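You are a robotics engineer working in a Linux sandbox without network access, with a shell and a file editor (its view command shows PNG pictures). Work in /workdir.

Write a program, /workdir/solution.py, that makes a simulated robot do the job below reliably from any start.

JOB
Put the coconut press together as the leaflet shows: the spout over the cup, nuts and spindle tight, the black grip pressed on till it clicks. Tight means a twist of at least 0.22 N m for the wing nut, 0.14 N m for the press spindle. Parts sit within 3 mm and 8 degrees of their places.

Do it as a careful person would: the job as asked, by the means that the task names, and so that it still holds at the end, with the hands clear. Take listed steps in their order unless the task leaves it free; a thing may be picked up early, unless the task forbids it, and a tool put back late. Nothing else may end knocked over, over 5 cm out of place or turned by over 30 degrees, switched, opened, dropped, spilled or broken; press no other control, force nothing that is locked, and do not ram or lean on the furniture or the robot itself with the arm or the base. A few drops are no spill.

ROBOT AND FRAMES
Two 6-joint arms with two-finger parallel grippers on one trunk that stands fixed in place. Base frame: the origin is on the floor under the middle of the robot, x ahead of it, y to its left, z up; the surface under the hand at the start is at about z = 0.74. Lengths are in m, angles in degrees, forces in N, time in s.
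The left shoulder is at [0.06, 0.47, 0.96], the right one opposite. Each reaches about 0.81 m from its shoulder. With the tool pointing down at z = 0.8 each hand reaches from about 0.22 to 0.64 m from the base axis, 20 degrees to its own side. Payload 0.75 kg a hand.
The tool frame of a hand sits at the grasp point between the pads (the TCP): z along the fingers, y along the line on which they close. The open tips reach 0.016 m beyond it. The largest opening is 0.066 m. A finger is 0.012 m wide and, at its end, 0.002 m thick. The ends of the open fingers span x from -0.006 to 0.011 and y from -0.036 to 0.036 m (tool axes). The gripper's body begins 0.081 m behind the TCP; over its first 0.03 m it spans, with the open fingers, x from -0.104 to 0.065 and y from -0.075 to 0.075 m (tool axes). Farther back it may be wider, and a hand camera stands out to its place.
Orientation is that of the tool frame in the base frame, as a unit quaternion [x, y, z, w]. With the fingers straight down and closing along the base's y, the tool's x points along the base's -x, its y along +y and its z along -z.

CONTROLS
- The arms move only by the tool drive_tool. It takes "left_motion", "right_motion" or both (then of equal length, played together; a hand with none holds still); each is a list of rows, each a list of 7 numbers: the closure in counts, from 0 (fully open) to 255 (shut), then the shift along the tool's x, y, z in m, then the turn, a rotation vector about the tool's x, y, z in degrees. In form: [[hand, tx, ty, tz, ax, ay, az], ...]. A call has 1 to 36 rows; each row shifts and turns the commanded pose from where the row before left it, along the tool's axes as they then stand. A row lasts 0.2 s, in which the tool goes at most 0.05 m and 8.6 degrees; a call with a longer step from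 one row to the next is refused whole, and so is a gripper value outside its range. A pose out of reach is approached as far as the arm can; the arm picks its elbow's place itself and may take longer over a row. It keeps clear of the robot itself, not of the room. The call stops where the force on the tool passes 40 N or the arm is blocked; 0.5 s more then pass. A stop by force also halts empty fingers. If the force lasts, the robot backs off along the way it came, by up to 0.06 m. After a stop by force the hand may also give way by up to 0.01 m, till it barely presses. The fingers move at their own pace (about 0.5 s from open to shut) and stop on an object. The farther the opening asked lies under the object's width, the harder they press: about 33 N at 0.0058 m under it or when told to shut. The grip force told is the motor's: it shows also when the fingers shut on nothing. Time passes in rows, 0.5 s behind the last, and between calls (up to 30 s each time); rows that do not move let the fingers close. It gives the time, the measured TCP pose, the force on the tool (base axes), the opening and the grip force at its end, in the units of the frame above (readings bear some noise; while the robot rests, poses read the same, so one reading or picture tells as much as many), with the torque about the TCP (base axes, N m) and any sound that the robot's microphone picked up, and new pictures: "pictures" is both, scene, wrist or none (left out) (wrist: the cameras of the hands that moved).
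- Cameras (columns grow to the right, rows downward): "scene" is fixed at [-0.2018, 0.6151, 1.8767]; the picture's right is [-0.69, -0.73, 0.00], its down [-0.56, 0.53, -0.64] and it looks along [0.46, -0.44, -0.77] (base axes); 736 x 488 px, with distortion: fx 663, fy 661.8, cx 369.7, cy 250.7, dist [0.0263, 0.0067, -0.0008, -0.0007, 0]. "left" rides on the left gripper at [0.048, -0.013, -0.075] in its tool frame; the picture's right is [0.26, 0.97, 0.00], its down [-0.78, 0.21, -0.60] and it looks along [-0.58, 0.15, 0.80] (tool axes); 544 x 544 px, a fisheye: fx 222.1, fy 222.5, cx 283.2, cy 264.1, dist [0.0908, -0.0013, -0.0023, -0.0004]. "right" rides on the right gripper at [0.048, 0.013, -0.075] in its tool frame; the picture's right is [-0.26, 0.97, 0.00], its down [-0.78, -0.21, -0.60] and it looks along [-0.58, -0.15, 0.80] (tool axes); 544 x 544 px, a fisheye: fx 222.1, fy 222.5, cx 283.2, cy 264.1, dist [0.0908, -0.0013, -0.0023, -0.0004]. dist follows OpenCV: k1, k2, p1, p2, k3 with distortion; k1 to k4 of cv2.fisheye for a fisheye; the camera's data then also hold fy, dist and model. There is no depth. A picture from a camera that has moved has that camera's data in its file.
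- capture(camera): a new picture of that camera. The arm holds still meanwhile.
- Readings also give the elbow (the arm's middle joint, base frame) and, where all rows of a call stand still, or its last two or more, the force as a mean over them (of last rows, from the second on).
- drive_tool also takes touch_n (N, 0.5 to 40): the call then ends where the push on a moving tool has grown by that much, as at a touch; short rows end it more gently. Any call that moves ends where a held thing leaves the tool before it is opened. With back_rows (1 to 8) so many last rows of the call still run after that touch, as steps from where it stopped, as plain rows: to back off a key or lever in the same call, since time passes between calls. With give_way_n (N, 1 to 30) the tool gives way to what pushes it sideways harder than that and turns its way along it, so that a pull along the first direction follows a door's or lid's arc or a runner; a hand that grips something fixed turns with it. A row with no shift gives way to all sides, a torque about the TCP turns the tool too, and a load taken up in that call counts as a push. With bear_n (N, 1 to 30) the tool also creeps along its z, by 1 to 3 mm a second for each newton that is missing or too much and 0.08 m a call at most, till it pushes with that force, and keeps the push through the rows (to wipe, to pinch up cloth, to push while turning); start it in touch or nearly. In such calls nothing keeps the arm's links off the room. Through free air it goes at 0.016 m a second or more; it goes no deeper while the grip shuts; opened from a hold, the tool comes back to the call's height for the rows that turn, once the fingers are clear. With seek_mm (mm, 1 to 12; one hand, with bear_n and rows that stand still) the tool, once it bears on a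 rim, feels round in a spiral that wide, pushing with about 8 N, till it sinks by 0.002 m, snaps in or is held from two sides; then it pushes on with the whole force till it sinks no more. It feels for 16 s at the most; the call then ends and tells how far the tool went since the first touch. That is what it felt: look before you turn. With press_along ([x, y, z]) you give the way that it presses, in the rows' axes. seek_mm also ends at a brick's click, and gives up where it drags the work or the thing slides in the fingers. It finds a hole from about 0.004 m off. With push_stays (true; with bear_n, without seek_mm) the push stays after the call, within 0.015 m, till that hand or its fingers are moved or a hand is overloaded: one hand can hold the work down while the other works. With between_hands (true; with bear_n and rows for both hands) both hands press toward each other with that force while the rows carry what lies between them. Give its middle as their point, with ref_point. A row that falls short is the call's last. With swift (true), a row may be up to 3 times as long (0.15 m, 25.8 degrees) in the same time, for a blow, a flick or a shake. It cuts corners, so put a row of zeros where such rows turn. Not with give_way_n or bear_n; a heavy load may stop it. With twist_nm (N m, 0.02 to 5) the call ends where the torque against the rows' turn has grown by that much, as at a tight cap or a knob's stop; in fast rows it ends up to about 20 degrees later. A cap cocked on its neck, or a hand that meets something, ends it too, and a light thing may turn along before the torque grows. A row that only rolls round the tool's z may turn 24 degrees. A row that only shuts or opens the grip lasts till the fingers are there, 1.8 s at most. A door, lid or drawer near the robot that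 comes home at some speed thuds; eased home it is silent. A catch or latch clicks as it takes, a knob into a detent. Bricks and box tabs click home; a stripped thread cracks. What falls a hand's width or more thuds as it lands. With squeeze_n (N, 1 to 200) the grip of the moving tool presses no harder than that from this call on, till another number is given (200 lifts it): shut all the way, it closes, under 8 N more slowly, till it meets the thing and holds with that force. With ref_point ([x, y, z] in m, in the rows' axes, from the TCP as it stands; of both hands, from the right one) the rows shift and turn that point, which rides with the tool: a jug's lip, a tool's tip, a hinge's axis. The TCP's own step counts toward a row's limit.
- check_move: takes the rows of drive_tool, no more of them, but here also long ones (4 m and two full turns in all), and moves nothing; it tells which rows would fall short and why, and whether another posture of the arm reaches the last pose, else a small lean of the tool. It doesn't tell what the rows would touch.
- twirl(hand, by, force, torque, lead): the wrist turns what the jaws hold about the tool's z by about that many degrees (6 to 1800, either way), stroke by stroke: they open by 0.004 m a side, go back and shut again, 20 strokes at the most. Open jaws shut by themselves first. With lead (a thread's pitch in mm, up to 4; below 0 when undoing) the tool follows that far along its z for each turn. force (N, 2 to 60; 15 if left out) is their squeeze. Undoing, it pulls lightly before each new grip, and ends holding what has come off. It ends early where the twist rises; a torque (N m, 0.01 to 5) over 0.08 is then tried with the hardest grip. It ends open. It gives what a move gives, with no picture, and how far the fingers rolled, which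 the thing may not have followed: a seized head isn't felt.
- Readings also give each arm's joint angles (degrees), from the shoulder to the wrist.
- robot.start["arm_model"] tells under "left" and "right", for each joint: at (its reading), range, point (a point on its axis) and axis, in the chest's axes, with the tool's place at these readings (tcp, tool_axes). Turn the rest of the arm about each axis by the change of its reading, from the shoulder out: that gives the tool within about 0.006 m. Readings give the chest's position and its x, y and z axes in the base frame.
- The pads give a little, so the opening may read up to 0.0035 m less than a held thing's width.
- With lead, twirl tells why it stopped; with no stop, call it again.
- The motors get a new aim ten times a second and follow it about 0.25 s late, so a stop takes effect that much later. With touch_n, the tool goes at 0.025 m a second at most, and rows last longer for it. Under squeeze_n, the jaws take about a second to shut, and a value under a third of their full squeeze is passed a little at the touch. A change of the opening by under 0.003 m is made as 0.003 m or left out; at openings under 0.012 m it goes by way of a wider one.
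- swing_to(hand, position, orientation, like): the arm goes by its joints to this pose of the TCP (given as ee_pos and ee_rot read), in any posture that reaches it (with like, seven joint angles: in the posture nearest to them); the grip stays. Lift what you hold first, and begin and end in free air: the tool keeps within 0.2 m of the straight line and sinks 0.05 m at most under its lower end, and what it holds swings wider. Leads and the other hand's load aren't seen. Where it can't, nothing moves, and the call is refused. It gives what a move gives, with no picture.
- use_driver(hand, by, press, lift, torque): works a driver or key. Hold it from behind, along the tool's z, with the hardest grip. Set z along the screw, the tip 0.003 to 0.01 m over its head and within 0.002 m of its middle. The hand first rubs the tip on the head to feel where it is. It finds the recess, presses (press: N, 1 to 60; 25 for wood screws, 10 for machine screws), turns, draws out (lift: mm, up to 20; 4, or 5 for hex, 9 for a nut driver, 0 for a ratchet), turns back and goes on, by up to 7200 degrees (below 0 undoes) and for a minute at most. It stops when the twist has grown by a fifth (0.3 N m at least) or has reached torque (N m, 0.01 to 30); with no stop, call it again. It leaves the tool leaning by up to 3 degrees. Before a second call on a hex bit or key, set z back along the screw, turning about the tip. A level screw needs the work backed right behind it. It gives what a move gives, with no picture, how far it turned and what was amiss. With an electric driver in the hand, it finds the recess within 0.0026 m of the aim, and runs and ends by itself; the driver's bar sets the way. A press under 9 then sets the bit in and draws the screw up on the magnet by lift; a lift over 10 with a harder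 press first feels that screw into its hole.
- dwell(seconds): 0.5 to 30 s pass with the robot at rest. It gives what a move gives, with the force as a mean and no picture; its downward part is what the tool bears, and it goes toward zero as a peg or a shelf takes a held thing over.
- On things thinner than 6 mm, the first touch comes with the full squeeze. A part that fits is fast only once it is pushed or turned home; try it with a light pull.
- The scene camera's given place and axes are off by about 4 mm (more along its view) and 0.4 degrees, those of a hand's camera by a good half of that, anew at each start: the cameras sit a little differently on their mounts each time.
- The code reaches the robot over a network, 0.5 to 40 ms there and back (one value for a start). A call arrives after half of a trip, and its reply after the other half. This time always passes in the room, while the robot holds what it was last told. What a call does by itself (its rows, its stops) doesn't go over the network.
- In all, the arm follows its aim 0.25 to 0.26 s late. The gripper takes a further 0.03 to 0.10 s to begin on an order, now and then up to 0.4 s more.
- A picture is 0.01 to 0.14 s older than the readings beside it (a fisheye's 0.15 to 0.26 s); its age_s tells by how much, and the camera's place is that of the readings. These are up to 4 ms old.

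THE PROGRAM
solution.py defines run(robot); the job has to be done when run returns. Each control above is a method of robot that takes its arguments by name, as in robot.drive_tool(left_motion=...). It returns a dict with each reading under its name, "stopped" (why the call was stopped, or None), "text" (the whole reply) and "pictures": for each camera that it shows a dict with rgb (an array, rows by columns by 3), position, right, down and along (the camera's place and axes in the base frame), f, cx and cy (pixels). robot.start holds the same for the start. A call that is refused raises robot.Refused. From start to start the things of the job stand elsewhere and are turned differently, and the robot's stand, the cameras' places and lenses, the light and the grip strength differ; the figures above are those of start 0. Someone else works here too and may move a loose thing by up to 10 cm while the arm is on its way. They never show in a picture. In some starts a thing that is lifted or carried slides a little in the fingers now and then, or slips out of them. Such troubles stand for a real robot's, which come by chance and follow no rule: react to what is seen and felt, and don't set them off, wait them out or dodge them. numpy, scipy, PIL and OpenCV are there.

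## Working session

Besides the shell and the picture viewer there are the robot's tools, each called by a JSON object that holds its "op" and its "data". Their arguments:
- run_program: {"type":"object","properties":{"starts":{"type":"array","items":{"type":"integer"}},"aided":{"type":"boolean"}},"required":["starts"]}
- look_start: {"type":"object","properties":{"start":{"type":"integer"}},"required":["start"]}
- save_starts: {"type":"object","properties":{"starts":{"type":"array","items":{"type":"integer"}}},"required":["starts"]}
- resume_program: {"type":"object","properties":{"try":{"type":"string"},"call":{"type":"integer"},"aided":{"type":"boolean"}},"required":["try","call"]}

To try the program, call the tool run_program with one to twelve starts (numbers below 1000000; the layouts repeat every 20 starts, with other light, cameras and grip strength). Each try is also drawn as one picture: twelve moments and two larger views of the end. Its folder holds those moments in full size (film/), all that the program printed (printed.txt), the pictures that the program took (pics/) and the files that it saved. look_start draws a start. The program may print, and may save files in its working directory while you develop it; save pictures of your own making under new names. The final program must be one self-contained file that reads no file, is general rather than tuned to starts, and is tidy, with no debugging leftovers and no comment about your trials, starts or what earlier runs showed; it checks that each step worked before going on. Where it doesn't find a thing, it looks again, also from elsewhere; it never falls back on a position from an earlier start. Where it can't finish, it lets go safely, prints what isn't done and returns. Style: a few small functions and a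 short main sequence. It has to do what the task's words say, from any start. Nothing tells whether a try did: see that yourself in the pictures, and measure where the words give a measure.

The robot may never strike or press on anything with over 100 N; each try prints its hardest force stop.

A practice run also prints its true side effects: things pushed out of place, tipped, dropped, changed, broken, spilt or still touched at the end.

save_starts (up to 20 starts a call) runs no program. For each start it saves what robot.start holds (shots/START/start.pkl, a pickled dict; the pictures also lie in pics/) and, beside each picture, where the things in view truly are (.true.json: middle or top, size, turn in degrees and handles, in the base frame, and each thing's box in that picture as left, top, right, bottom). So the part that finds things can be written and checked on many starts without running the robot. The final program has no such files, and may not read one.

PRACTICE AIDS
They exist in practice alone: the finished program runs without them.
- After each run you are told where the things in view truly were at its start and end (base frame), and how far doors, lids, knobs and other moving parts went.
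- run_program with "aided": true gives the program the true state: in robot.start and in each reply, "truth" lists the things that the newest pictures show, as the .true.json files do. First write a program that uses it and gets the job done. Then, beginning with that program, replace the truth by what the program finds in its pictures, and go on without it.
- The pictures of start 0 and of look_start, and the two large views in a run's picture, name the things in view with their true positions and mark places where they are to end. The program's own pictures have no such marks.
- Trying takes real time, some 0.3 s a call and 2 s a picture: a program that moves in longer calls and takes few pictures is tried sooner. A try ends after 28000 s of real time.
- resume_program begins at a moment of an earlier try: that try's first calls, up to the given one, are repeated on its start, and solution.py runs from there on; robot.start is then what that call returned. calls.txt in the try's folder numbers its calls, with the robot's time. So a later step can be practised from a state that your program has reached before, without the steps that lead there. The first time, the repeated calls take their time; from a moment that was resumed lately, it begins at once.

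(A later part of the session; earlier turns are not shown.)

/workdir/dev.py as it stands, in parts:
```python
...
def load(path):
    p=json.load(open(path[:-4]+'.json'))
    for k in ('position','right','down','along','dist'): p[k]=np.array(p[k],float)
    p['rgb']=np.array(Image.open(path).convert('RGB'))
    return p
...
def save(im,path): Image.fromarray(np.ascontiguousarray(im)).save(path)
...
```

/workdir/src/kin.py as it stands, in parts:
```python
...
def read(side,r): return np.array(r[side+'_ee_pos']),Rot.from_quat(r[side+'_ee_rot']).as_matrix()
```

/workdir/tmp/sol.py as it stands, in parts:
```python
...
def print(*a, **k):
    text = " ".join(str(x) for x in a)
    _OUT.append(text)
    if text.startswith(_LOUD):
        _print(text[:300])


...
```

```bash
cd /workdir && cat p/zz_debug.py build.py show.sh off.py
```

```text
import pickle as _pickle, time as _time, traceback as _tb, base64 as _b64, zlib as _zlib
np.set_printoptions(suppress=True, precision=2, linewidth=220)
LOG, TRUTH = [], {}
_print, _OUT = print, []
_LOUD = ("Starting over", "Stopped", "The press", "The left", "The right", "calls", "JUDGE")


def print(*a, **k):
    text = " ".join(str(x) for x in a)
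    _OUT.append(text)
    if text.startswith(_LOUD):
        _print(text[:300])


def _light(r):
    return {k: ({c: {a: b for a, b in p.items() if a != "rgb"} for c, p in v.items()} if k == "pictures" else v) for k, v in r.items()}


class Spy:
    def __init__(self, robot):
        self._r, self.start, self.Refused, self.n = robot, robot.start, robot.Refused, 0
        if RESUME:
            self.ck = _pickle.loads(_zlib.decompress(_b64.b64decode(RESUME)))
            self.start, self.n = self.ck["start"], self.ck["n"]

    def __getattr__(self, name):
        def call(**kw):
            r = getattr(self._r, name)(**kw)
            self.n += 1
            LOG.append(dict(n=self.n, tool=name, kw=kw, reply=_light(r)))
            if r.get("truth"):
                TRUTH["now"] = r["truth"]
            extra = [l for l in r["text"].splitlines() if not l.startswith(("time", "left_", "right_", "chest", "left joints", "right joints", "truth", "pic", "stops so far", "stopped in"))]
            if r.get("stopped") or extra:
                print("   #%d %s: %s %s" % (self.n, name, r.get("stopped"), " / ".join(extra)[:400]))
            return r
        return call


def _all(bench):
    return [bench.frame] + bench.parts + [bench.left.camera, bench.right.camera]


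def _state(bench):
    owners = _all(bench) + [bench.left, bench.right, None]
    B = bench.frame.belief
    return dict(n=SPY.n, start=_light(SPY.start), x=B.x.copy(), P=B.P.copy(), edge=bench.edge, trays={a.side: T for a, T in bench.trays.items()},
                sources=[getattr(p, "source", None) for p in bench.parts], things=[(owners.index(t.parent), t.rest) for t in _all(bench)],
                arms=[(a.aim.copy(), a.lag.copy(), a.closure, _light(a.reply)) for a in (bench.left, bench.right)])


def checkpoint(bench, name):
    print("CHECKPOINT", name, SPY.n, "t=%.0f" % max(bench.left.reply["time"], bench.right.reply["time"]))
    _pickle.dump(_state(bench), open("ck_%d.pkl" % SPY.n, "wb"))


def restore(bench, ck):
    owners = _all(bench) + [bench.left, bench.right, None]
    bench.frame.belief.x, bench.frame.belief.P = ck["x"].copy(), ck["P"].copy()
    bench.trays = {getattr(bench, s): T for s, T in ck["trays"].items()}
    bench.edge = ck.get("edge", 0.232)
    for t, (p, rest) in zip(_all(bench), ck["things"]):
        t.parent, t.rest = owners[p], rest
    for a, (aim, lag, closure, reply) in zip((bench.left, bench.right), ck["arms"]):
        a.take_in(reply)
        a.aim, a.lag, a.closure = aim, lag, closure
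    for p, src in zip(bench.parts, ck.get("sources", [])):
        p.source = src


def setup(robot):
    bench = Bench(robot)
    if RESUME:
        restore(bench, SPY.ck)
    return bench


_plain_look = Bench.look


def _look(self, arm):
    look = _plain_look(self, arm)
    ck = _state(self)
    LOG[-1]["state"] = dict(ck, start=None, P=ck["P"].astype(np.float64))
    return look


Bench.look = _look
_plain_sees = Look.sees


def _vs_truth(thing):
    T, key = thing.pose(), thing.name.split()[-1]
    same = [t for t in TRUTH.get("now", []) if key in t["name"] and "tray" not in t["name"]]
    if not same:
        return ""
    t = min(same, key=lambda t: norm(np.array(t["centre"][:2]) - T[:2, 3]))
    c = np.array([*t["centre"][:2], t["foot_top_z"][0]])
    return "| err %s tilt %.1f true %s" % (((T[:3, 3] - c) * 1e3).round(1), tilt_of(T) / DEG, t["tilt"])


def _sees(self, thing, *a, **k):
    before = thing.pose()
    ok = _plain_sees(self, thing, *a, **k)
    print("     #%d sees %s %s %.2f/%.2f" % (SPY.n, thing.name, ok, self.fit.score, self.fit.shown), "moved", (thing.pose()[:3, 3] - before[:3, 3]) * 1e3,
          "own", thing.belief.x[thing.own] / spread(1, 1), _vs_truth(thing))
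    return ok


Look.sees = _sees


def report(bench, arm, tag, goal=None):
    r, F = arm.reply, bench.frame.pose()
    s = "#%d %s: frame %s %.1f | tcp %s gap %.1f F %s T %s aim-q %s" % (SPY.n, tag, F[:2, 3] * 1e3, yaw_of(F) / DEG, arm.pose()[:3, 3] * 1e3, arm.gap * 1e3,
        np.array(r[arm.side + "_ft_force"]), np.array(r[arm.side + "_wrist_torque"]), (arm.aim - arm.q) / DEG)
    if goal is not None:
        s += " miss %s %s" % ((arm.pose()[:3, 3] - goal[:3, 3]) * 1e3, between(goal, arm.pose())[3:] / DEG)
    print(s)


_plain_run = run


def run(robot):
    global SPY
    SPY, t = Spy(robot), _time.process_time()
    try:
        _plain_run(SPY)
    except Exception:
        print(_tb.format_exc())
        _print(_tb.format_exc()[-400:])
    finally:
        try:
            TRUTH["end"] = SPY.capture(camera="scene").get("truth")
        except Exception:
            pass
        print("calls", SPY.n, "cpu %.0f" % (_time.process_time() - t))
        _pickle.dump((_light(SPY.start), LOG), open("log.pkl", "wb"))
        open("debug.txt", "w").write("\n".join(_OUT) + "\n")


def _truth_of(thing):
    T, key = thing.pose(), thing.name.split()[-1]
    same = [t for t in TRUTH.get("now", []) if key in t["name"] and "tray" not in t["name"]]
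    if same:
        t = min(same, key=lambda t: norm(np.array(t["centre"][:2]) - T[:2, 3]))
        return "TRUE", t["centre"], t["yaw"], t["tilt"], t["foot_top_z"]
"""python3 build.py [p/xN.py] [debug] [ck=runs/../ck_N.pkl]  ->  solution.py"""
import sys,re,glob,base64,zlib
files=sorted(f for f in glob.glob('/workdir/p/[a-y]_*.py'))
main=[a for a in sys.argv[1:] if a.endswith('.py') and '=' not in a]
if main: files=[f for f in files if not f.endswith('_main.py')]+main
s=''.join(re.sub(r'^from [a-z]_\w+ import \*\n','',open(f).read(),flags=re.M) for f in files).rstrip()+'\n'
ck=[a[3:] for a in sys.argv[1:] if a.startswith('ck=')]
if 'debug' in sys.argv or ck:
    s=s.replace('bench = Bench(robot)','bench = setup(robot)')
    s+='\n\nRESUME = %r\n'%(base64.b64encode(zlib.compress(open(ck[0],'rb').read())).decode() if ck else None)+open('/workdir/p/zz_debug.py').read()
else:
    s=re.sub(r'^.*# debug\n','',s,flags=re.M)
out=[a[4:] for a in sys.argv[1:] if a.startswith('out=')]
open(out[0] if out else '/workdir/solution.py','w').write(s); print(len(s.splitlines()),'lines')
#!/bin/bash
f=runs/$1/debug.txt; [ -f $f ] || f=runs/$1/printed.txt
sed 's/own \[[^]]*\]//; s/aim-q \[[^]]*\]//; s/frame \[[^]]*\] [0-9.-]* |//; s/  */ /g' $f | cut -c1-${2:-170}
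"""offline: from off import *; b,look=at('012_start12',417)"""
from dev import *
import os,subprocess
subprocess.run('python3 build.py p/x7.py debug out=tmp/sol.py',shell=True,stdout=subprocess.DEVNULL)
exec(open('/workdir/tmp/sol.py').read())
class _F:
    Refused=Exception; n=0
    def __init__(s,start): s.start=start
_cache={}
def at(run,n):
    global SPY
    if run not in _cache: _cache[run]=logpics(run)
    s,L,P=_cache[run]; e=P[n]; SPY=_F(s); SPY.n=n
    b=Bench(SPY); restore(b,e['state']); arm=getattr(b,e['side'])
    look=Look.__new__(Look); look.arm,look.camera,look.things,look.belief=arm,arm.camera,[b.frame]+b.parts,arm.belief
    look.view=View(dict(e['reply']['pictures'][e['side']],rgb=np.array(Image.open(e['file']).convert('RGB'))))
    TRUTH['now']=e['reply'].get('truth') or []
    return b,look
def ov(look,things,scale=500,box=None,fingers=False):
    eye=inv(look.camera.pose()); items=[(t.shape,eye@t.pose()) for t in things]
    if fingers: return overlay(look.view,items+[(finger_outline(look.arm.gap),inv(look.camera.local()))],box=box,scale=scale)
    return overlay(look.view,items,box=box,scale=scale,others=[(finger_bulk(look.arm.gap),inv(look.camera.local()))])
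print=_print
```

```bash
cd /workdir && python3 build.py debug && python3 -c "import ast;ast.parse(open('solution.py').read())"
```

```text
1756 lines
```

{"op": "run_program", "data": {"starts": [38,39,60,63,64,70], "aided": true}}

```text
start 38: the program ran to its end; ended at 1826 s after 951 calls; force stops 0; side effects: none; picture: runs/029_start38/film.png
truly, at the start (base frame, m): press frame middle [0.372, -0.032, 0.842], turned 54.0 degrees; milk cup middle [0.298, 0.239, 0.764], turned -90.0 degrees; milk strainer middle [0.308, 0.354, 0.755], turned -90.0 degrees; drip pan middle [0.475, 0.356, 0.757], turned -90.0 degrees; press basket middle [0.503, 0.232, 0.778], turned -90.0 degrees; plunger middle [0.401, 0.236, 0.762], turned -90.0 degrees; post spacer middle [0.439, -0.279, 0.763], turned -90.0 degrees; post spacer middle [0.438, -0.334, 0.763], turned -90.0 degrees; cross bar middle [0.513, -0.365, 0.75], turned -90.0 degrees; thick washer middle [0.369, -0.279, 0.757], turned -90.0 degrees; thick washer middle [0.368, -0.334, 0.757], turned -90.0 degrees; wing nut middle [0.293, -0.283, 0.754], turned -90.0 degrees; wing nut middle [0.293, -0.355, 0.754], turned -90.0 degrees; press spindle middle [0.437, -0.424, 0.776], turned -90.0 degrees; star grip middle [0.342, -0.434, 0.757], turned -90.0 degrees; basket tray middle [0.403, 0.304, 0.748], turned -90.0 degrees
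truly, at the end (base frame, m): press frame middle [0.32, -0.019, 0.842], turned 154.0 degrees; milk cup middle [0.344, 0.028, 0.773], turned -160.0 degrees; milk strainer middle [0.344, 0.029, 0.792], turned -83.0 degrees; drip pan middle [0.313, -0.034, 0.819], turned 155.0 degrees; press basket middle [0.307, -0.045, 0.85], turned 141.0 degrees; plunger middle [0.307, -0.046, 0.882], turned 1.0 degrees; post spacer middle [0.374, -0.079, 0.895], turned -56.0 degrees; post spacer middle [0.239, -0.014, 0.895], turned -72.0 degrees; cross bar middle [0.307, -0.045, 0.922], turned -26.0 degrees; thick washer middle [0.374, -0.078, 0.931], turned -162.0 degrees; thick washer middle [0.239, -0.013, 0.931], turned 34.0 degrees; wing nut middle [0.239, -0.013, 0.944], turned -38.0 degrees; wing nut middle [0.374, -0.078, 0.944], turned -67.0 degrees; press spindle middle [0.307, -0.045, 0.934], turned -37.0 degrees; star grip middle [0.307, -0.045, 0.968], turned -26.0 degrees; fittings tray middle [0.401, -0.364, 0.755], turned -91.0 degrees
The press is put together.
calls 951 cpu 85

start 39: the program ran to its end; ended at 1833 s after 999 calls; force stops 0; side effects: none; picture: runs/029_start39/film.png
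truly, at the start (base frame, m): press frame middle [0.498, -0.072, 0.842], turned -28.0 degrees; milk cup middle [0.33, 0.16, 0.764], turned -93.0 degrees; milk strainer middle [0.346, 0.275, 0.755], turned -93.0 degrees; drip pan middle [0.513, 0.269, 0.757], turned -93.0 degrees; press basket middle [0.535, 0.143, 0.778], turned -93.0 degrees; plunger middle [0.433, 0.152, 0.762], turned -93.0 degrees; post spacer middle [0.504, -0.282, 0.763], turned -91.0 degrees; post spacer middle [0.503, -0.337, 0.763], turned -91.0 degrees; cross bar middle [0.578, -0.368, 0.75], turned -91.0 degrees; thick washer middle [0.434, -0.281, 0.757], turned -91.0 degrees; thick washer middle [0.433, -0.336, 0.757], turned -91.0 degrees; wing nut middle [0.359, -0.284, 0.754], turned -91.0 degrees; wing nut middle [0.358, -0.356, 0.754], turned -91.0 degrees; press spindle middle [0.502, -0.427, 0.776], turned -91.0 degrees; star grip middle [0.406, -0.435, 0.757], turned -91.0 degrees; basket tray middle [0.438, 0.22, 0.748], turned -93.0 degrees
truly, at the end (base frame, m): press frame middle [0.322, -0.041, 0.842], turned 173.0 degrees; milk cup middle [0.329, 0.012, 0.773], turned -144.0 degrees; milk strainer middle [0.329, 0.013, 0.792], turned -69.0 degrees; drip pan middle [0.321, -0.058, 0.819], turned 173.0 degrees; press basket middle [0.319, -0.071, 0.85], turned -174.0 degrees; plunger middle [0.318, -0.07, 0.882], turned 35.0 degrees; post spacer middle [0.393, -0.08, 0.895], turned -98.0 degrees; post spacer middle [0.244, -0.061, 0.895], turned -8.0 degrees; cross bar middle [0.318, -0.07, 0.922], turned 173.0 degrees; thick washer middle [0.244, -0.061, 0.931], turned -129.0 degrees; thick washer middle [0.393, -0.08, 0.931], turned -160.0 degrees; wing nut middle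 [0.244, -0.061, 0.944], turned -49.0 degrees; wing nut middle [0.393, -0.08, 0.944], turned -78.0 degrees; press spindle middle [0.318, -0.07, 0.934], turned -36.0 degrees; star grip middle [0.318, -0.07, 0.968], turned -37.0 degrees; fittings tray middle [0.465, -0.367, 0.755], turned -91.0 degrees
The press is put together.
calls 999 cpu 86

start 60: the program ran to its end; ended at 1813 s after 978 calls; force stops 0; side effects: none; picture: runs/029_start60/film.png
truly, at the start (base frame, m): press frame middle [0.437, -0.037, 0.842], turned -169.0 degrees; milk cup middle [0.344, 0.246, 0.764], turned -87.0 degrees; milk strainer middle [0.349, 0.362, 0.755], turned -87.0 degrees; drip pan middle [0.516, 0.371, 0.757], turned -87.0 degrees; press basket middle [0.549, 0.249, 0.778], turned -87.0 degrees; plunger middle [0.447, 0.248, 0.762], turned -87.0 degrees; post spacer middle [0.486, -0.232, 0.763], turned -87.0 degrees; post spacer middle [0.488, -0.287, 0.763], turned -87.0 degrees; cross bar middle [0.565, -0.313, 0.75], turned -87.0 degrees; thick washer middle [0.416, -0.235, 0.757], turned -87.0 degrees; thick washer middle [0.418, -0.29, 0.757], turned -87.0 degrees; wing nut middle [0.341, -0.243, 0.754], turned -87.0 degrees; wing nut middle [0.344, -0.315, 0.754], turned -87.0 degrees; press spindle middle [0.492, -0.377, 0.776], turned -87.0 degrees; star grip middle [0.398, -0.391, 0.757], turned -87.0 degrees; fittings tray middle [0.455, -0.318, 0.755], turned -87.0 degrees
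truly, at the end (base frame, m): press frame middle [0.357, -0.036, 0.842], turned 161.0 degrees; milk strainer middle [0.374, 0.015, 0.792], turned -92.0 degrees; drip pan middle [0.35, -0.051, 0.819], turned 161.0 degrees; press basket middle [0.346, -0.063, 0.85], turned 134.0 degrees; plunger middle [0.346, -0.064, 0.882], turned 27.0 degrees; post spacer middle [0.418, -0.088, 0.895], turned -92.0 degrees; post spacer middle [0.276, -0.04, 0.895], turned -47.0 degrees; cross bar middle [0.346, -0.063, 0.922], turned 161.0 degrees; thick washer middle [0.275, -0.04, 0.931], turned -137.0 degrees; thick washer middle [0.418, -0.089, 0.931], turned -166.0 degrees; wing nut middle [0.276, -0.04, 0.944], turned -61.0 degrees; wing nut middle [0.418, -0.088, 0.944], turned -77.0 degrees; press spindle middle [0.346, -0.063, 0.934], turned -41.0 degrees; star grip middle [0.346, -0.063, 0.968], turned -34.0 degrees; fittings tray middle [0.454, -0.318, 0.755], turned -87.0 degrees; basket tray middle [0.446, 0.316, 0.748], turned -88.0 degrees
The press is put together.
calls 978 cpu 85

start 63: the program ran to its end; ended at 1764 s after 954 calls; force stops 0; side effects: none; picture: runs/029_start63/film.png
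truly, at the start (base frame, m): press frame middle [0.46, 0.016, 0.842], turned -172.0 degrees; milk cup middle [0.343, 0.263, 0.764], turned -95.0 degrees; milk strainer middle [0.364, 0.376, 0.755], turned -95.0 degrees; drip pan middle [0.531, 0.362, 0.757], turned -95.0 degrees; press basket middle [0.547, 0.236, 0.778], turned -95.0 degrees; plunger middle [0.446, 0.25, 0.762], turned -95.0 degrees; post spacer middle [0.501, -0.178, 0.763], turned -89.0 degrees; post spacer middle [0.502, -0.233, 0.763], turned -89.0 degrees; cross bar middle [0.577, -0.262, 0.75], turned -89.0 degrees; thick washer middle [0.431, -0.179, 0.757], turned -89.0 degrees; thick washer middle [0.432, -0.234, 0.757], turned -89.0 degrees; wing nut middle [0.356, -0.186, 0.754], turned -89.0 degrees; wing nut middle [0.357, -0.257, 0.754], turned -89.0 degrees; press spindle middle [0.503, -0.323, 0.776], turned -89.0 degrees; star grip middle [0.408, -0.335, 0.757], turned -89.0 degrees; basket tray middle [0.454, 0.317, 0.748], turned -95.0 degrees
truly, at the end (base frame, m): press frame middle [0.333, -0.032, 0.842], turned 179.0 degrees; milk strainer middle [0.334, 0.021, 0.792], turned -97.0 degrees; drip pan middle [0.332, -0.048, 0.819], turned 180.0 degrees; press basket middle [0.331, -0.06, 0.85], turned -83.0 degrees; plunger middle [0.332, -0.061, 0.882], turned 23.0 degrees; post spacer middle [0.407, -0.063, 0.895], turned 134.0 degrees; post spacer middle [0.257, -0.061, 0.895], turned -46.0 degrees; cross bar middle [0.332, -0.062, 0.922], turned 179.0 degrees; thick washer middle [0.257, -0.06, 0.931], turned -136.0 degrees; thick washer middle [0.407, -0.064, 0.931], turned -151.0 degrees; wing nut middle [0.257, -0.061, 0.944], turned -56.0 degrees; wing nut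 middle [0.407, -0.063, 0.944], turned -71.0 degrees; press spindle middle [0.332, -0.062, 0.934], turned -60.0 degrees; star grip middle [0.332, -0.062, 0.968], turned -46.0 degrees; basket tray middle [0.454, 0.317, 0.748], turned -95.0 degrees; fittings tray middle [0.465, -0.265, 0.755], turned -89.0 degrees
The press is put together.
calls 954 cpu 84

start 64: the program ran to its end; ended at 1938 s after 1032 calls; force stops 0; side effects: none; picture: runs/029_start64/film.png
truly, at the start (base frame, m): press frame middle [0.506, -0.003, 0.842], turned -165.0 degrees; milk cup middle [0.335, 0.28, 0.764], turned -94.0 degrees; milk strainer middle [0.353, 0.394, 0.755], turned -94.0 degrees; drip pan middle [0.52, 0.384, 0.757], turned -94.0 degrees; press basket middle [0.539, 0.258, 0.778], turned -94.0 degrees; plunger middle [0.437, 0.27, 0.762], turned -94.0 degrees; post spacer middle [0.507, -0.187, 0.763], turned -89.0 degrees; post spacer middle [0.508, -0.242, 0.763], turned -89.0 degrees; cross bar middle [0.584, -0.27, 0.75], turned -89.0 degrees; thick washer middle [0.437, -0.188, 0.757], turned -89.0 degrees; thick washer middle [0.438, -0.243, 0.757], turned -89.0 degrees; wing nut middle [0.362, -0.195, 0.754], turned -89.0 degrees; wing nut middle [0.364, -0.267, 0.754], turned -89.0 degrees; press spindle middle [0.51, -0.332, 0.776], turned -89.0 degrees; star grip middle [0.415, -0.344, 0.757], turned -89.0 degrees; fittings tray middle [0.474, -0.273, 0.755], turned -89.0 degrees
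truly, at the end (base frame, m): press frame middle [0.342, -0.034, 0.842], turned 175.0 degrees; milk cup middle [0.347, 0.018, 0.773], turned -158.0 degrees; milk strainer middle [0.347, 0.018, 0.792], turned -98.0 degrees; drip pan middle [0.341, -0.052, 0.819], turned 175.0 degrees; press basket middle [0.339, -0.065, 0.85], turned -100.0 degrees; plunger middle [0.339, -0.064, 0.882], turned 81.0 degrees; post spacer middle [0.414, -0.071, 0.895], turned 132.0 degrees; post spacer middle [0.265, -0.057, 0.895], turned -47.0 degrees; cross bar middle [0.339, -0.064, 0.922], turned 175.0 degrees; thick washer middle [0.414, -0.071, 0.931], turned -153.0 degrees; thick washer middle [0.265, -0.057, 0.931], turned -122.0 degrees; wing nut middle [0.265, -0.058, 0.944], turned -60.0 degrees; wing nut middle [0.414, -0.071, 0.944], turned -60.0 degrees; press spindle middle [0.339, -0.064, 0.934], turned -44.0 degrees; star grip middle [0.339, -0.064, 0.968], turned -35.0 degrees; basket tray middle [0.445, 0.338, 0.748], turned -94.0 degrees
Starting over: the cup is no longer where it was
The press is put together.
calls 1032 cpu 92

start 70: the program ran to its end; ended at 383 s after 213 calls; force stops 0; side effects: none; picture: runs/029_start70/film.png
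truly, at the start (base frame, m): press frame middle [0.452, 0.031, 0.842], turned 159.0 degrees; milk cup middle [0.34, 0.322, 0.764], turned -101.0 degrees; milk strainer middle [0.371, 0.433, 0.755], turned -101.0 degrees; drip pan middle [0.536, 0.403, 0.757], turned -101.0 degrees; press basket middle [0.54, 0.276, 0.778], turned -101.0 degrees; plunger middle [0.44, 0.299, 0.762], turned -101.0 degrees; post spacer middle [0.494, -0.221, 0.763], turned -89.0 degrees; post spacer middle [0.495, -0.276, 0.763], turned -89.0 degrees; cross bar middle [0.57, -0.306, 0.75], turned -89.0 degrees; thick washer middle [0.424, -0.222, 0.757], turned -89.0 degrees; thick washer middle [0.425, -0.277, 0.757], turned -89.0 degrees; wing nut middle [0.349, -0.228, 0.754], turned -90.0 degrees; wing nut middle [0.35, -0.3, 0.754], turned -89.0 degrees; press spindle middle [0.495, -0.366, 0.776], turned -89.0 degrees; star grip middle [0.401, -0.377, 0.757], turned -89.0 degrees; fittings tray middle [0.46, -0.307, 0.755], turned -89.0 degrees
truly, at the end (base frame, m): press frame middle [0.349, -0.028, 0.842], turned 154.0 degrees; milk cup middle [0.373, 0.019, 0.773], turned 173.0 degrees; milk strainer middle [0.373, 0.02, 0.792], turned -126.0 degrees; drip pan middle [0.342, -0.044, 0.819], turned 154.0 degrees; press basket middle [0.544, 0.326, 0.779], turned 29.0 degrees; plunger middle [0.425, 0.31, 0.762], turned -102.0 degrees; post spacer middle [0.494, -0.221, 0.763], turned -89.0 degrees; post spacer middle [0.495, -0.276, 0.763], turned -89.0 degrees; cross bar middle [0.57, -0.306, 0.75], turned -89.0 degrees; thick washer middle [0.424, -0.222, 0.757], turned -89.0 degrees; thick washer middle [0.425, -0.277, 0.757], turned -89.0 degrees; wing nut middle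 [0.349, -0.228, 0.754], turned -90.0 degrees; wing nut middle [0.35, -0.3, 0.754], turned -89.0 degrees; press spindle middle [0.495, -0.366, 0.776], turned -89.0 degrees; star grip middle [0.401, -0.377, 0.757], turned -89.0 degrees; basket tray middle [0.455, 0.365, 0.748], turned -101.0 degrees
Starting over: the left hand was stopped: stopped in row 6 (left hand): the held thing left the tool; the commanded pose is now the measured one
Stopped: the basket is not to be seen. Not finished: cup, strainer, drip pan, basket, plunger; spacers, cross bar, washers; wing nuts; spindle, star grip.
calls 213 cpu 24
```

```bash
cd /workdir && ./show.sh 029_start70 220 | sed -n '/PART basket/,$p' | head -120; ls runs/029_start70/pics | tail -20; tail -40 runs/029_start70/calls.txt | cut -c1-200
```

```text
PART basket
 grip cost 0.5 lean 0 [-26.47 42.54 71.86 1.95 65.31 1.79] [-62.89 47.3 48.49 1.98 83.66 95.64]
 #183 sees basket True 0.73/0.95 moved [-5.1 -0.46 -0.05] | err [ 5.6 0.7 -0.1] tilt 0.0 true 0
 #185 sees basket True 0.67/0.83 moved [ 0.06 0.05 -0.08] | err [ 5.6 0.8 -0.1] tilt 0.0 true 0
#190 shut: tcp [532.13 244.87 814.8 ] gap 2.7 F [-5.1 1.7 1.3] T [-0.02 -0.11 0. ] miss [ 1.31 -0.3 -0.47] [0.24 0.06 0.08]
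 #192 sees basket True 0.63/0.64 moved [ 0.91 -0.66 -0.55] | err [5.3 0.4 0.9] tilt 1.2 true 2
 #193 drive_tool: stopped in row 6 (left hand): the held thing left the tool; the commanded pose is now the measured one 
Starting over: the left hand was stopped: stopped in row 6 (left hand): the held thing left the tool; the commanded pose is now the measured one
 #198 sees frame True 0.66/0.68 moved [-0.13 -0.04 -0.01] | err [ 8. -2.6 0.1] tilt 0.1 true 0
 spot basket [486.85 506.26] 0.30 True
 spot basket [529.28 503.5 ] 0.30 True
 spot basket [506.31 502.77] 0.27 True
 spot basket [591.73 490.43] 0.24 True
 spot basket [553.4 257.88] 0.20 True
 spot basket [557.05 267.69] 0.18 True
 spot plunger [430.39 310.01] 0.79 True
 spot basket [535.57 508.65] 0.32 True
 spot basket [568.38 496.08] 0.29 True
 spot basket [512.01 507.44] 0.29 True
 spot basket [666.76 413.64] 0.26 True
 spot basket [476.36 220.05] 0.25 True
 spot basket [673.21 209.02] 0.15 True
 spot basket [310.68 498.99] 0.32 True
 spot basket [298.55 454.94] 0.27 True
 spot basket [478.77 213.05] 0.26 True
 spot basket [486.8 211.34] 0.25 True
 spot basket [460.75 213.25] 0.25 True
 spot basket [581.81 509.35] 0.21 True
 spot basket [668.37 414.4 ] 0.27 True
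 spot basket [588.06 418.66] 0.17 True
 spot basket [354.46 307.53] 0.17 True
 spot basket [390.35 454.49] 0.17 True
 spot basket [477.23 161.32] 0.16 True
 spot basket [415.1 221.8] -0.13 True
Stopped: the basket is not to be seen. Not finished: cup, strainer, drip pan, basket, plunger; spacers, cross bar, washers; wing nuts; spindle, star grip.
 #213 capture: None taken
calls 213 cpu 24
212_left.json
212_left.png
217_left.json
217_left.png
219_left.json
219_left.png
227_left.json
227_left.png
233_left.json
233_left.png
237_left.json
237_left.png
239_left.json
239_left.png
241_left.json
241_left.png
244_left.json
244_left.png
250_scene.json
250_scene.png
174 306.8 s drive_tool
175 307.5 s drive_tool
176 308.8 s drive_tool
177 310.6 s drive_tool
178 311.3 s drive_tool
179 314.8 s drive_tool
180 316.1 s drive_tool
181 319.1 s drive_tool
182 320.4 s drive_tool
183 321.1 s drive_tool
184 323.2 s drive_tool
185 323.9 s drive_tool
186 325.3 s drive_tool
187 326.8 s drive_tool
188 328.1 s drive_tool
189 329.4 s drive_tool
190 330.7 s drive_tool
191 332.8 s drive_tool
192 333.5 s drive_tool
193 335.2 s drive_tool
194 336.1 s drive_tool
195 338.2 s drive_tool
196 339.8 s drive_tool
197 343.5 s drive_tool
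198 344.2 s drive_tool
199 350.1 s drive_tool
200 351.6 s drive_tool
201 352.3 s drive_tool
202 356.0 s drive_tool
203 356.7 s drive_tool
204 362.5 s drive_tool
205 363.2 s drive_tool
206 371.1 s drive_tool
207 371.9 s drive_tool
208 373.0 s drive_tool
209 374.5 s drive_tool
210 380.6 s drive_tool
211 381.5 s drive_tool
212 382.6 s drive_tool
213 382.6 s capture
```

View /workdir/runs/029_start70/film.png

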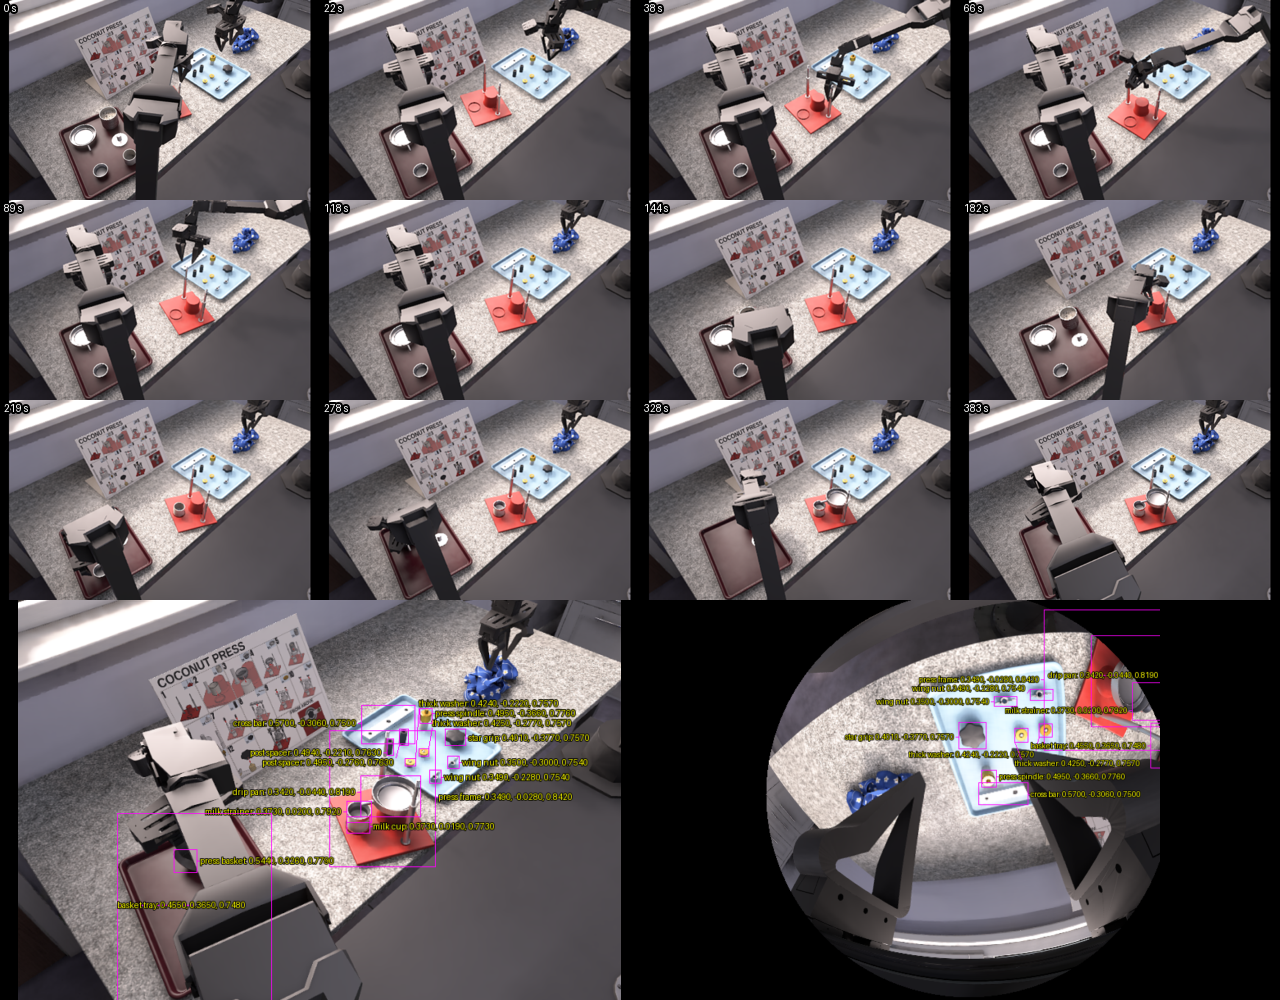

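```bash
cd /workdir && sed -n 1,200p dev.py | grep -n "^def " ; python3 -c "
from dev import *
import glob
fs=['runs/029_start70/pics/%s_left.png'%n for n in (219,227,233,237,239,241)]
ims=[Image.open(f).convert('RGB') for f in fs]
W=Image.new('RGB',(544*3,544*2))
for i,im in enumerate(ims): W.paste(im,(544*(i%3),544*(i//3)))
W.save('tmp/a.png')
import pickle
s,L=pickle.load(open('runs/029_start70/log.pkl','rb'))
for e in L:
    if e['n'] in (192,193,194,198,200,201,203):
        r=e['reply']; print(e['n'],r['left_ee_pos'],r['left_finger_gap'],r.get('heard'),r['stopped'],[t for t in (r.get('truth') or []) if 'press basket' in t['name']])
"
```

```text
3:def load(path):
8:def axes(p):
11:def proj_cam(p,Q):
22:def proj(p,P): return proj_cam(p,(np.asarray(P,float)-p['position'])@axes(p))
23:def ray_cam(p,uv):
35:def ray(p,uv): return ray_cam(p,uv)@axes(p).T
36:def hit(p,uv,z):
38:def virt(p,target,fov=40,n=800,up=(0,0,1)):
44:def plane(p,o,ex,ey,w,h,s):
48:def save(im,path): Image.fromarray(np.ascontiguousarray(im)).save(path)
49:def sheet(ims,cols,path):
56:def label(im,t):
59:def overlay(view,items,box=None,scale=3,pad=12,others=()):
75:def zoom(rgb,box,scale,gamma=1.0,grid=20):
86:def mount0(side):
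91:def pairs(run):
101:def bundle(make,q,free,obs,iters=6,verbose=True,priors=None):
128:def cov_at(G,sig):
131:def bundle(make,q,free,obs,iters=6,verbose=True,qsig=0.003):
168:def mount_of(run,side,start=None):
173:def replay(run):
181:def with_rgb(e):
183:def truth(n):
189:def scatter(x,y,title='',size=(420,320),c=None,line=False):
192 [0.5217, 0.2445, 0.8432] 0.0027 None None [{'name': 'press basket', 'centre': [0.536, 0.278, 0.805], 'size': [0.073, 0.073, 0.07], 'yaw': -102.0, 'tilt': 2, 'foot_top_z': [0.769, 0.841]}]
193 [0.5244, 0.2471, 0.9366] 0.0 None stopped in row 6 (left hand): the held thing left the tool; the commanded pose is now the measured one [{'name': 'press basket', 'centre': [0.483, 0.29, 0.781], 'size': [0.073, 0.073, 0.07], 'yaw': -19.0, 'tilt': 87, 'foot_top_z': [0.741, 0.821]}]
194 [0.5245, 0.247, 0.9359] 0.015 None None [{'name': 'press basket', 'centre': [0.543, 0.325, 0.779], 'size': [0.073, 0.073, 0.07], 'yaw': 29.0, 'tilt': 90, 'foot_top_z': [0.732, 0.827]}]
198 [0.3131, 0.0318, 1.0545] 0.015 None None [{'name': 'press basket', 'centre': [0.544, 0.326, 0.779], 'size': [0.073, 0.073, 0.07], 'yaw': 29.0, 'tilt': 90, 'foot_top_z': [0.732, 0.827]}]
200 [0.5, 0.3623, 0.9776] 0.015 None None [{'name': 'press basket', 'centre': [0.544, 0.326, 0.779], 'size': [0.073, 0.073, 0.07], 'yaw': 29.0, 'tilt': 90, 'foot_top_z': [0.732, 0.827]}]
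201 [0.5, 0.3623, 0.9774] 0.015 None None [{'name': 'press basket', 'centre': [0.544, 0.326, 0.779], 'size': [0.073, 0.073, 0.07], 'yaw': 29.0, 'tilt': 90, 'foot_top_z': [0.732, 0.827]}]
203 [0.5201, 0.3434, 0.9776] 0.015 None None [{'name': 'press basket', 'centre': [0.544, 0.326, 0.779], 'size': [0.073, 0.073, 0.07], 'yaw': 29.0, 'tilt': 90, 'foot_top_z': [0.732, 0.827]}]
```

View /workdir/tmp/a.png

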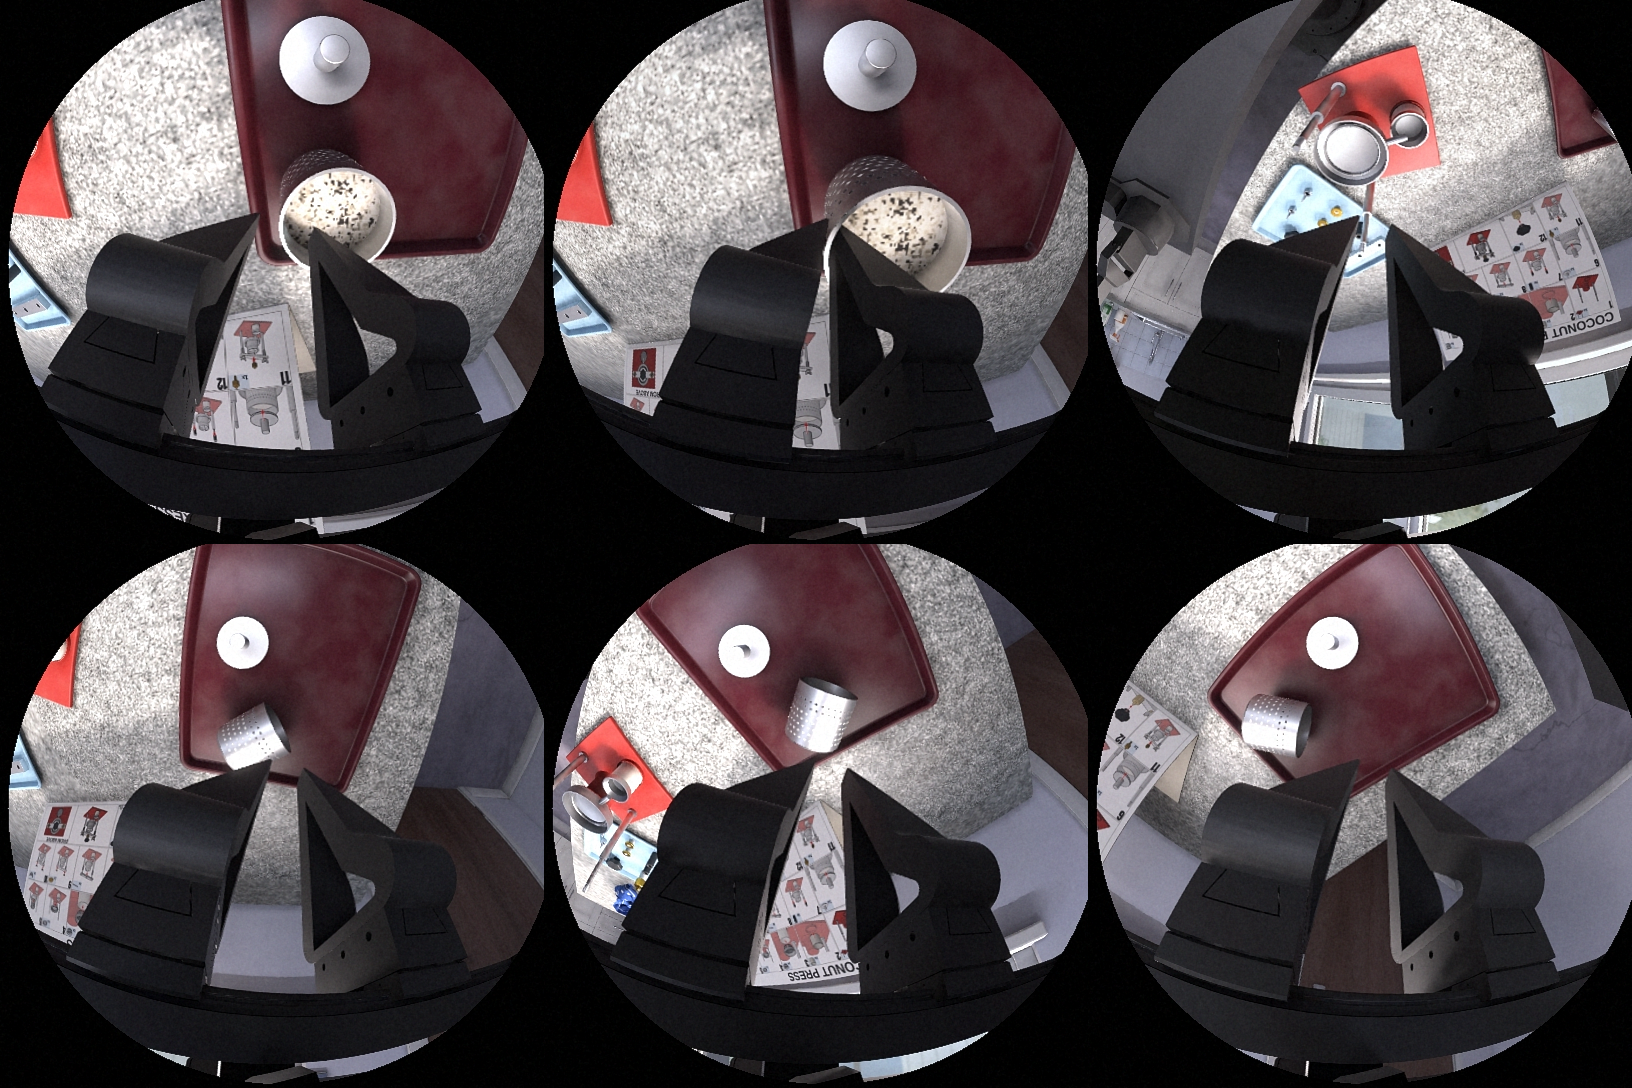

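```bash
cd /workdir && for r in runs/02[6-9]_*; do n=$(basename $r); echo "== $n: $(./show.sh $n 400 | sed -n '/PART basket/,/PART plunger/p' | grep -m1 -A1 'shut:' | sed 's/tcp \[[^]]*\]//; s/miss.*//; s/moved.*tilt/tilt/' | tr '\n' ' ')"; done; grep -H "JUMP\|Starting over\|RETRY" runs/02[6-9]_*/debug.txt | cut -c1-190; python3 - <<'E'
import pickle
s,L=pickle.load(open('/workdir/runs/029_start70/log.pkl','rb'))
for e in L:
    if e['n'] in (190,191,192,193,194):
        print(e['n'],[ [round(x,4) for x in r] for r in e['kw']['left_motion']]); print(e['reply']['text'][:700].split('truth')[0].replace('\n',' | '))
E
```

```text
== 026_start27: #248 shut:  gap 2.7 F [ 0.8 -1.3 8.8] T [ 0.05 0.2 -0.01]   #250 sees basket True 0.62/0.62 tilt 1.7 true 1 
== 026_start28: #243 shut:  gap 2.3 F [-2.4 1.8 3.4] T [-0.09 0. 0. ]   #245 sees basket True 0.54/0.62 tilt 1.9 true 3 
== 026_start29: #290 shut:  gap 2.3 F [-0.9 -1.2 4.4] T [-0.02 0.14 0. ]   #292 sees basket True 0.66/0.63 tilt 1.2 true 1 
== 026_start30: #178 shut:  gap 2.7 F [-2.1 1.1 4.1] T [-0.02 -0.01 -0.04]   #180 sees basket True 0.61/0.64 tilt 0.9 true 1 
== 026_start31: #178 shut:  gap 2.1 F [-1.1 0.8 -0.4] T [ 0.03 -0.13 0.01]   #180 sees basket True 0.66/0.60 tilt 2.0 true 2 
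== 028_start32: #249 shut:  gap 1.5 F [ 2.9 -1.4 0. ] T [0.01 0.04 0.01]   #251 sees basket True 0.60/0.72 tilt 0.8 true 1 
== 028_start33: #202 shut:  gap 1.8 F [-0.3 0.1 0. ] T [-0.09 -0.04 -0.03]   #204 sees basket True 0.54/0.60 tilt 0.6 true 0 
== 028_start34: #169 shut:  gap 2.5 F [-0.8 1.2 4.3] T [-0.04 0. -0.04]   #171 sees basket True 0.61/0.65 tilt 1.2 true 1 
== 028_start35: #285 shut:  gap 2.6 F [ 3.2 -2.9 0.8] T [0.06 0.08 0.01]   #287 sees basket True 0.59/0.62 tilt 0.4 true 1 
== 028_start36: #217 shut:  gap 2.2 F [-2.8 0.7 0.5] T [ 0.04 -0.09 0.01]   #219 sees basket True 0.60/0.74 tilt 0.9 true 1 
== 028_start37: #185 shut:  gap 2.0 F [-3. 1.5 3.4] T [-0.03 0. -0.04]   #187 sees basket True 0.62/0.72 tilt 1.0 true 1 
== 029_start38: #219 shut:  gap 1.7 F [ 1.4 -0.3 0.2] T [-0.02 0.12 0.02]   #221 sees basket True 0.54/0.59 tilt 1.0 true 1 
== 029_start39: #275 shut:  gap 2.2 F [-1.2 1.4 3.3] T [-0.15 -0.08 -0.02]   #277 sees basket True 0.68/0.64 tilt 0.9 true 1 
== 029_start60: #179 shut:  gap 2.8 F [-3.8 2.1 1.5] T [-0.03 -0.1 0. ]   #181 sees basket True 0.69/0.57 tilt 1.4 true 1 
== 029_start63: #190 shut:  gap 2.9 F [ 0.7 -0.4 0.4] T [-0.01 -0.05 0.01]   #192 sees basket True 0.61/0.69 tilt 0.7 true 1 
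== 029_start64: #273 shut:  gap 2.0 F [ 2.5 -0.6 0.1] T [0.1 0.07 0.03]   #275 sees basket True 0.54/0.72 tilt 0.7 true 1 
== 029_start70: #190 shut:  gap 2.7 F [-5.1 1.7 1.3] T [-0.02 -0.11 0. ]   #192 sees basket True 0.63/0.64 tilt 1.2 true 2 
runs/026_start27/debug.txt:Starting over: the wing nut is no longer where it was
runs/026_start28/debug.txt:Starting over: the wing nut is no longer where it was
runs/026_start29/debug.txt:   RETRY insert
runs/026_start30/debug.txt:   JUMP washer 0.65 -> 0.77 [ 0.77 -0.17  0.3  -3.68  6.87 -0.03]
runs/026_start30/debug.txt:Starting over: the washer does not sit in its place
runs/026_start30/debug.txt:   JUMP washer 0.50 -> 0.64 [ 0.13 -0.04  4.35 -0.56  9.6  -0.01]
runs/026_start30/debug.txt:Starting over: the washer does not sit in its place
runs/026_start31/debug.txt:   JUMP washer 0.52 -> 0.64 [-0.17  0.58  1.36 -0.94  8.85  0.02]
runs/026_start31/debug.txt:Starting over: the washer does not sit in its place
runs/028_start34/debug.txt:Starting over: the plunger is no longer where it was
runs/028_start35/debug.txt:Starting over: the left hand cannot reach [0.41 0.1  0.93]
runs/028_start36/debug.txt:Starting over: the plunger is no longer where it was
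runs/028_start36/debug.txt:   JUMP spacer 0.40 -> 0.58 [-0.15 -0.05 -5.06  0.23 -0.18 -0.01]
runs/028_start36/debug.txt:   RETRY insert
runs/028_start37/debug.txt:   JUMP washer 0.64 -> 0.74 [ 0.95  0.83 -1.16  3.27 -7.62 -0.04]
runs/029_start60/debug.txt:   RETRY insert
runs/029_start64/debug.txt:Starting over: the cup is no longer where it was
runs/029_start70/debug.txt:Starting over: the left hand was stopped: stopped in row 6 (left hand): the held thing left the tool; the commanded pose is now the measured one
190 [[255, 0.0, 0.0, 0.0, 0.0, 0.0, 0.0], [255, 0.0, 0.0, 0.0, 0.0, 0.0, 0.0], [255, 0.0, 0.0, 0.0, 0.0, 0.0, 0.0]]
time: 330.7 | left_ee_pos: [0.5252, 0.2427, 0.8158] | left_ee_rot: [0.252, 0.968, 0.013, 0.006] | left_ft_force: [-5.1, 1.7, 1.3] | left_mean force: [-4.08, 1.78, 1.1] | left_wrist_torque: [-0.02, -0.11, 0.0] | left_finger_gap: 0.0027 | left_finger_force: 27.9 | left_joint angles: [26.7, 42.1, 0.0, 73.0, -1.8, 64.6, -1.8] | left_elbow: [0.2789, 0.36, 1.143] | right_ee_pos: [0.3499, -0.3754, 1.0288] | right_ee_rot: [-0.001, 1.0, -0.012, -0.014] | right_ft_force: [-0.7, -0.3, -0.2] | right_mean force: [-0.06, 0.27, 0.14] | right_wrist_torque: [0.03, -0.01, 0.01] | right_finger_gap: 0.0458 | right_finger_force: 0.1 | right_joint angles: [18.6, -8.6, 0.0, 105.7, -0.8, 84.8, 18.5] | right_elbow: [0.0731, -0.465, 1.2658] | left joints
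191 [[255, -0.0018, 0.0006, -0.011, -0.0454, -0.7994, -0.0517], [255, -0.0, 0.0003, -0.0055, -0.0137, 0.0007, -0.0328], [255, -0.0, 0.0004, -0.008, -0.0179, 0.001, -0.0485], [255, -0.0, 0.0004, -0.0089, -0.0174, 0.0011, -0.0551], [255, -0.0, 0.0004, -0.008, -0.0137, 0.0009, -0.0506], [255, -0.0, 0.0003, -0.0055, -0.0084, 0.0006, -0.0348], [255, -0.0, 0.0001, -0.002, -0.0028, 0.0002, -0.012], [255, 0.0, 0.0, 0.0, 0.0, 0.0, 0.0]]
time: 332.8 | left_ee_pos: [0.5216, 0.2446, 0.8429] | left_ee_rot: [0.25, 0.968, 0.016, -0.005] | left_ft_force: [1.3, -0.4, -3.2] | left_wrist_torque: [-0.1, -0.06, -0.02] | left_finger_gap: 0.0027 | left_finger_force: 28.5 | left_joint angles: [26.7, 39.8, 0.0, 71.7, -1.8, 69.6, -1.6] | left_elbow: [0.2731, 0.363, 1.152] | right_ee_pos: [0.3499, -0.3754, 1.0288] | right_ee_rot: [-0.001, 1.0, -0.012, -0.014] | right_ft_force: [-0.1, 0.5, -0.1] | right_wrist_torque: [0.0, 0.02, -0.01] | right_finger_gap: 0.0458 | right_finger_force: 0.1 | right_joint angles: [18.6, -8.6, 0.0, 105.7, -0.8, 84.8, 18.5] | right_elbow: [0.0731, -0.465, 1.2658] | left joints allow a turn about the tool's z of: [170.0, -170.0] | chest position: [-0.
192 [[255, 0.0, 0.0, 0.0, 0.0, 0.0, 0.0]]
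time: 333.5 | left_ee_pos: [0.5217, 0.2445, 0.8432] | left_ee_rot: [0.249, 0.968, 0.016, -0.005] | left_ft_force: [-0.4, -0.3, -5.1] | left_mean force: [0.69, -0.39, -4.46] | left_wrist_torque: [-0.12, -0.05, -0.01] | left_finger_gap: 0.0027 | left_finger_force: 27.8 | left_joint angles: [26.7, 39.8, 0.0, 71.6, -1.8, 69.6, -1.6] | left_elbow: [0.272, 0.3629, 1.152] | right_ee_pos: [0.3499, -0.3754, 1.0288] | right_ee_rot: [-0.001, 1.0, -0.012, -0.014] | right_ft_force: [0.0, -0.4, 0.3] | right_mean force: [0.04, 0.11, 0.21] | right_wrist_torque: [0.03, -0.02, -0.01] | right_finger_gap: 0.0458 | right_finger_force: 0.1 | right_joint angles: [18.6, -8.6, 0.0, 105.7, -0.8, 84.8, 18.5] | right_elbow: [0.0731, -0.465, 1.2658] | left 
193 [[255, 0.0002, 0.0004, -0.0084, -0.0195, 0.0013, -0.0944], [255, 0.0004, 0.0011, -0.0219, -0.0381, 0.0032, -0.2269], [255, 0.0006, 0.0013, -0.027, -0.0252, 0.0035, -0.199], [255, 0.0005, 0.001, -0.0219, -0.0069, 0.0026, -0.1527], [255, 0.0002, 0.0004, -0.0083, -0.0004, 0.0009, -0.0483], [255, 0.0, 0.0, 0.0, 0.0, 0.0, 0.0]]
time: 335.2 | left_ee_pos: [0.5244, 0.2471, 0.9366] | left_ee_rot: [0.244, 0.97, 0.016, -0.001] | left_ft_force: [0.8, -0.2, -2.5] | left_wrist_torque: [-0.06, -0.05, 0.01] | left_finger_gap: 0.0 | left_finger_force: 19.7 | left_joint angles: [26.4, 34.5, 0.0, 62.6, -1.8, 83.4, -1.8] | left_elbow: [0.2561, 0.3731, 1.1729] | right_ee_pos: [0.3499, -0.3754, 1.0288] | right_ee_rot: [-0.001, 1.0, -0.012, -0.014] | right_ft_force: [0.5, 0.8, -0.5] | right_wrist_torque: [0.03, -0.01, 0.02] | right_finger_gap: 0.0458 | right_finger_force: 0.1 | right_joint angles: [18.6, -8.6, 0.0, 105.7, -0.8, 84.8, 18.5] | right_elbow: [0.0731, -0.465, 1.2658] | left joints allow a turn about the tool's z of: [170.0, -170.0] | chest position: [-0.0
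194 [[199, 0.0, 0.0, 0.0, 0.0, 0.0, 0.0]]
time: 336.1 | left_ee_pos: [0.5245, 0.247, 0.9359] | left_ee_rot: [0.244, 0.97, 0.016, -0.001] | left_ft_force: [2.4, -1.7, 0.4] | left_mean force: [1.85, -0.76, -0.02] | left_wrist_torque: [0.02, 0.11, 0.03] | left_finger_gap: 0.015 | left_finger_force: 0.0 | left_joint angles: [26.4, 34.5, 0.0, 62.7, -1.8, 83.2, -1.8] | left_elbow: [0.2561, 0.3731, 1.1729] | right_ee_pos: [0.3499, -0.3754, 1.0288] | right_ee_rot: [-0.001, 1.0, -0.012, -0.014] | right_ft_force: [0.1, 0.1, -0.5] | right_mean force: [0.07, 0.19, -0.04] | right_wrist_torque: [0.0, -0.01, 0.0] | right_finger_gap: 0.0458 | right_finger_force: 0.1 | right_joint angles: [18.6, -8.6, 0.0, 105.7, -0.8, 84.8, 18.5] | right_elbow: [0.0731, -0.465, 1.2658] | left joints al
```

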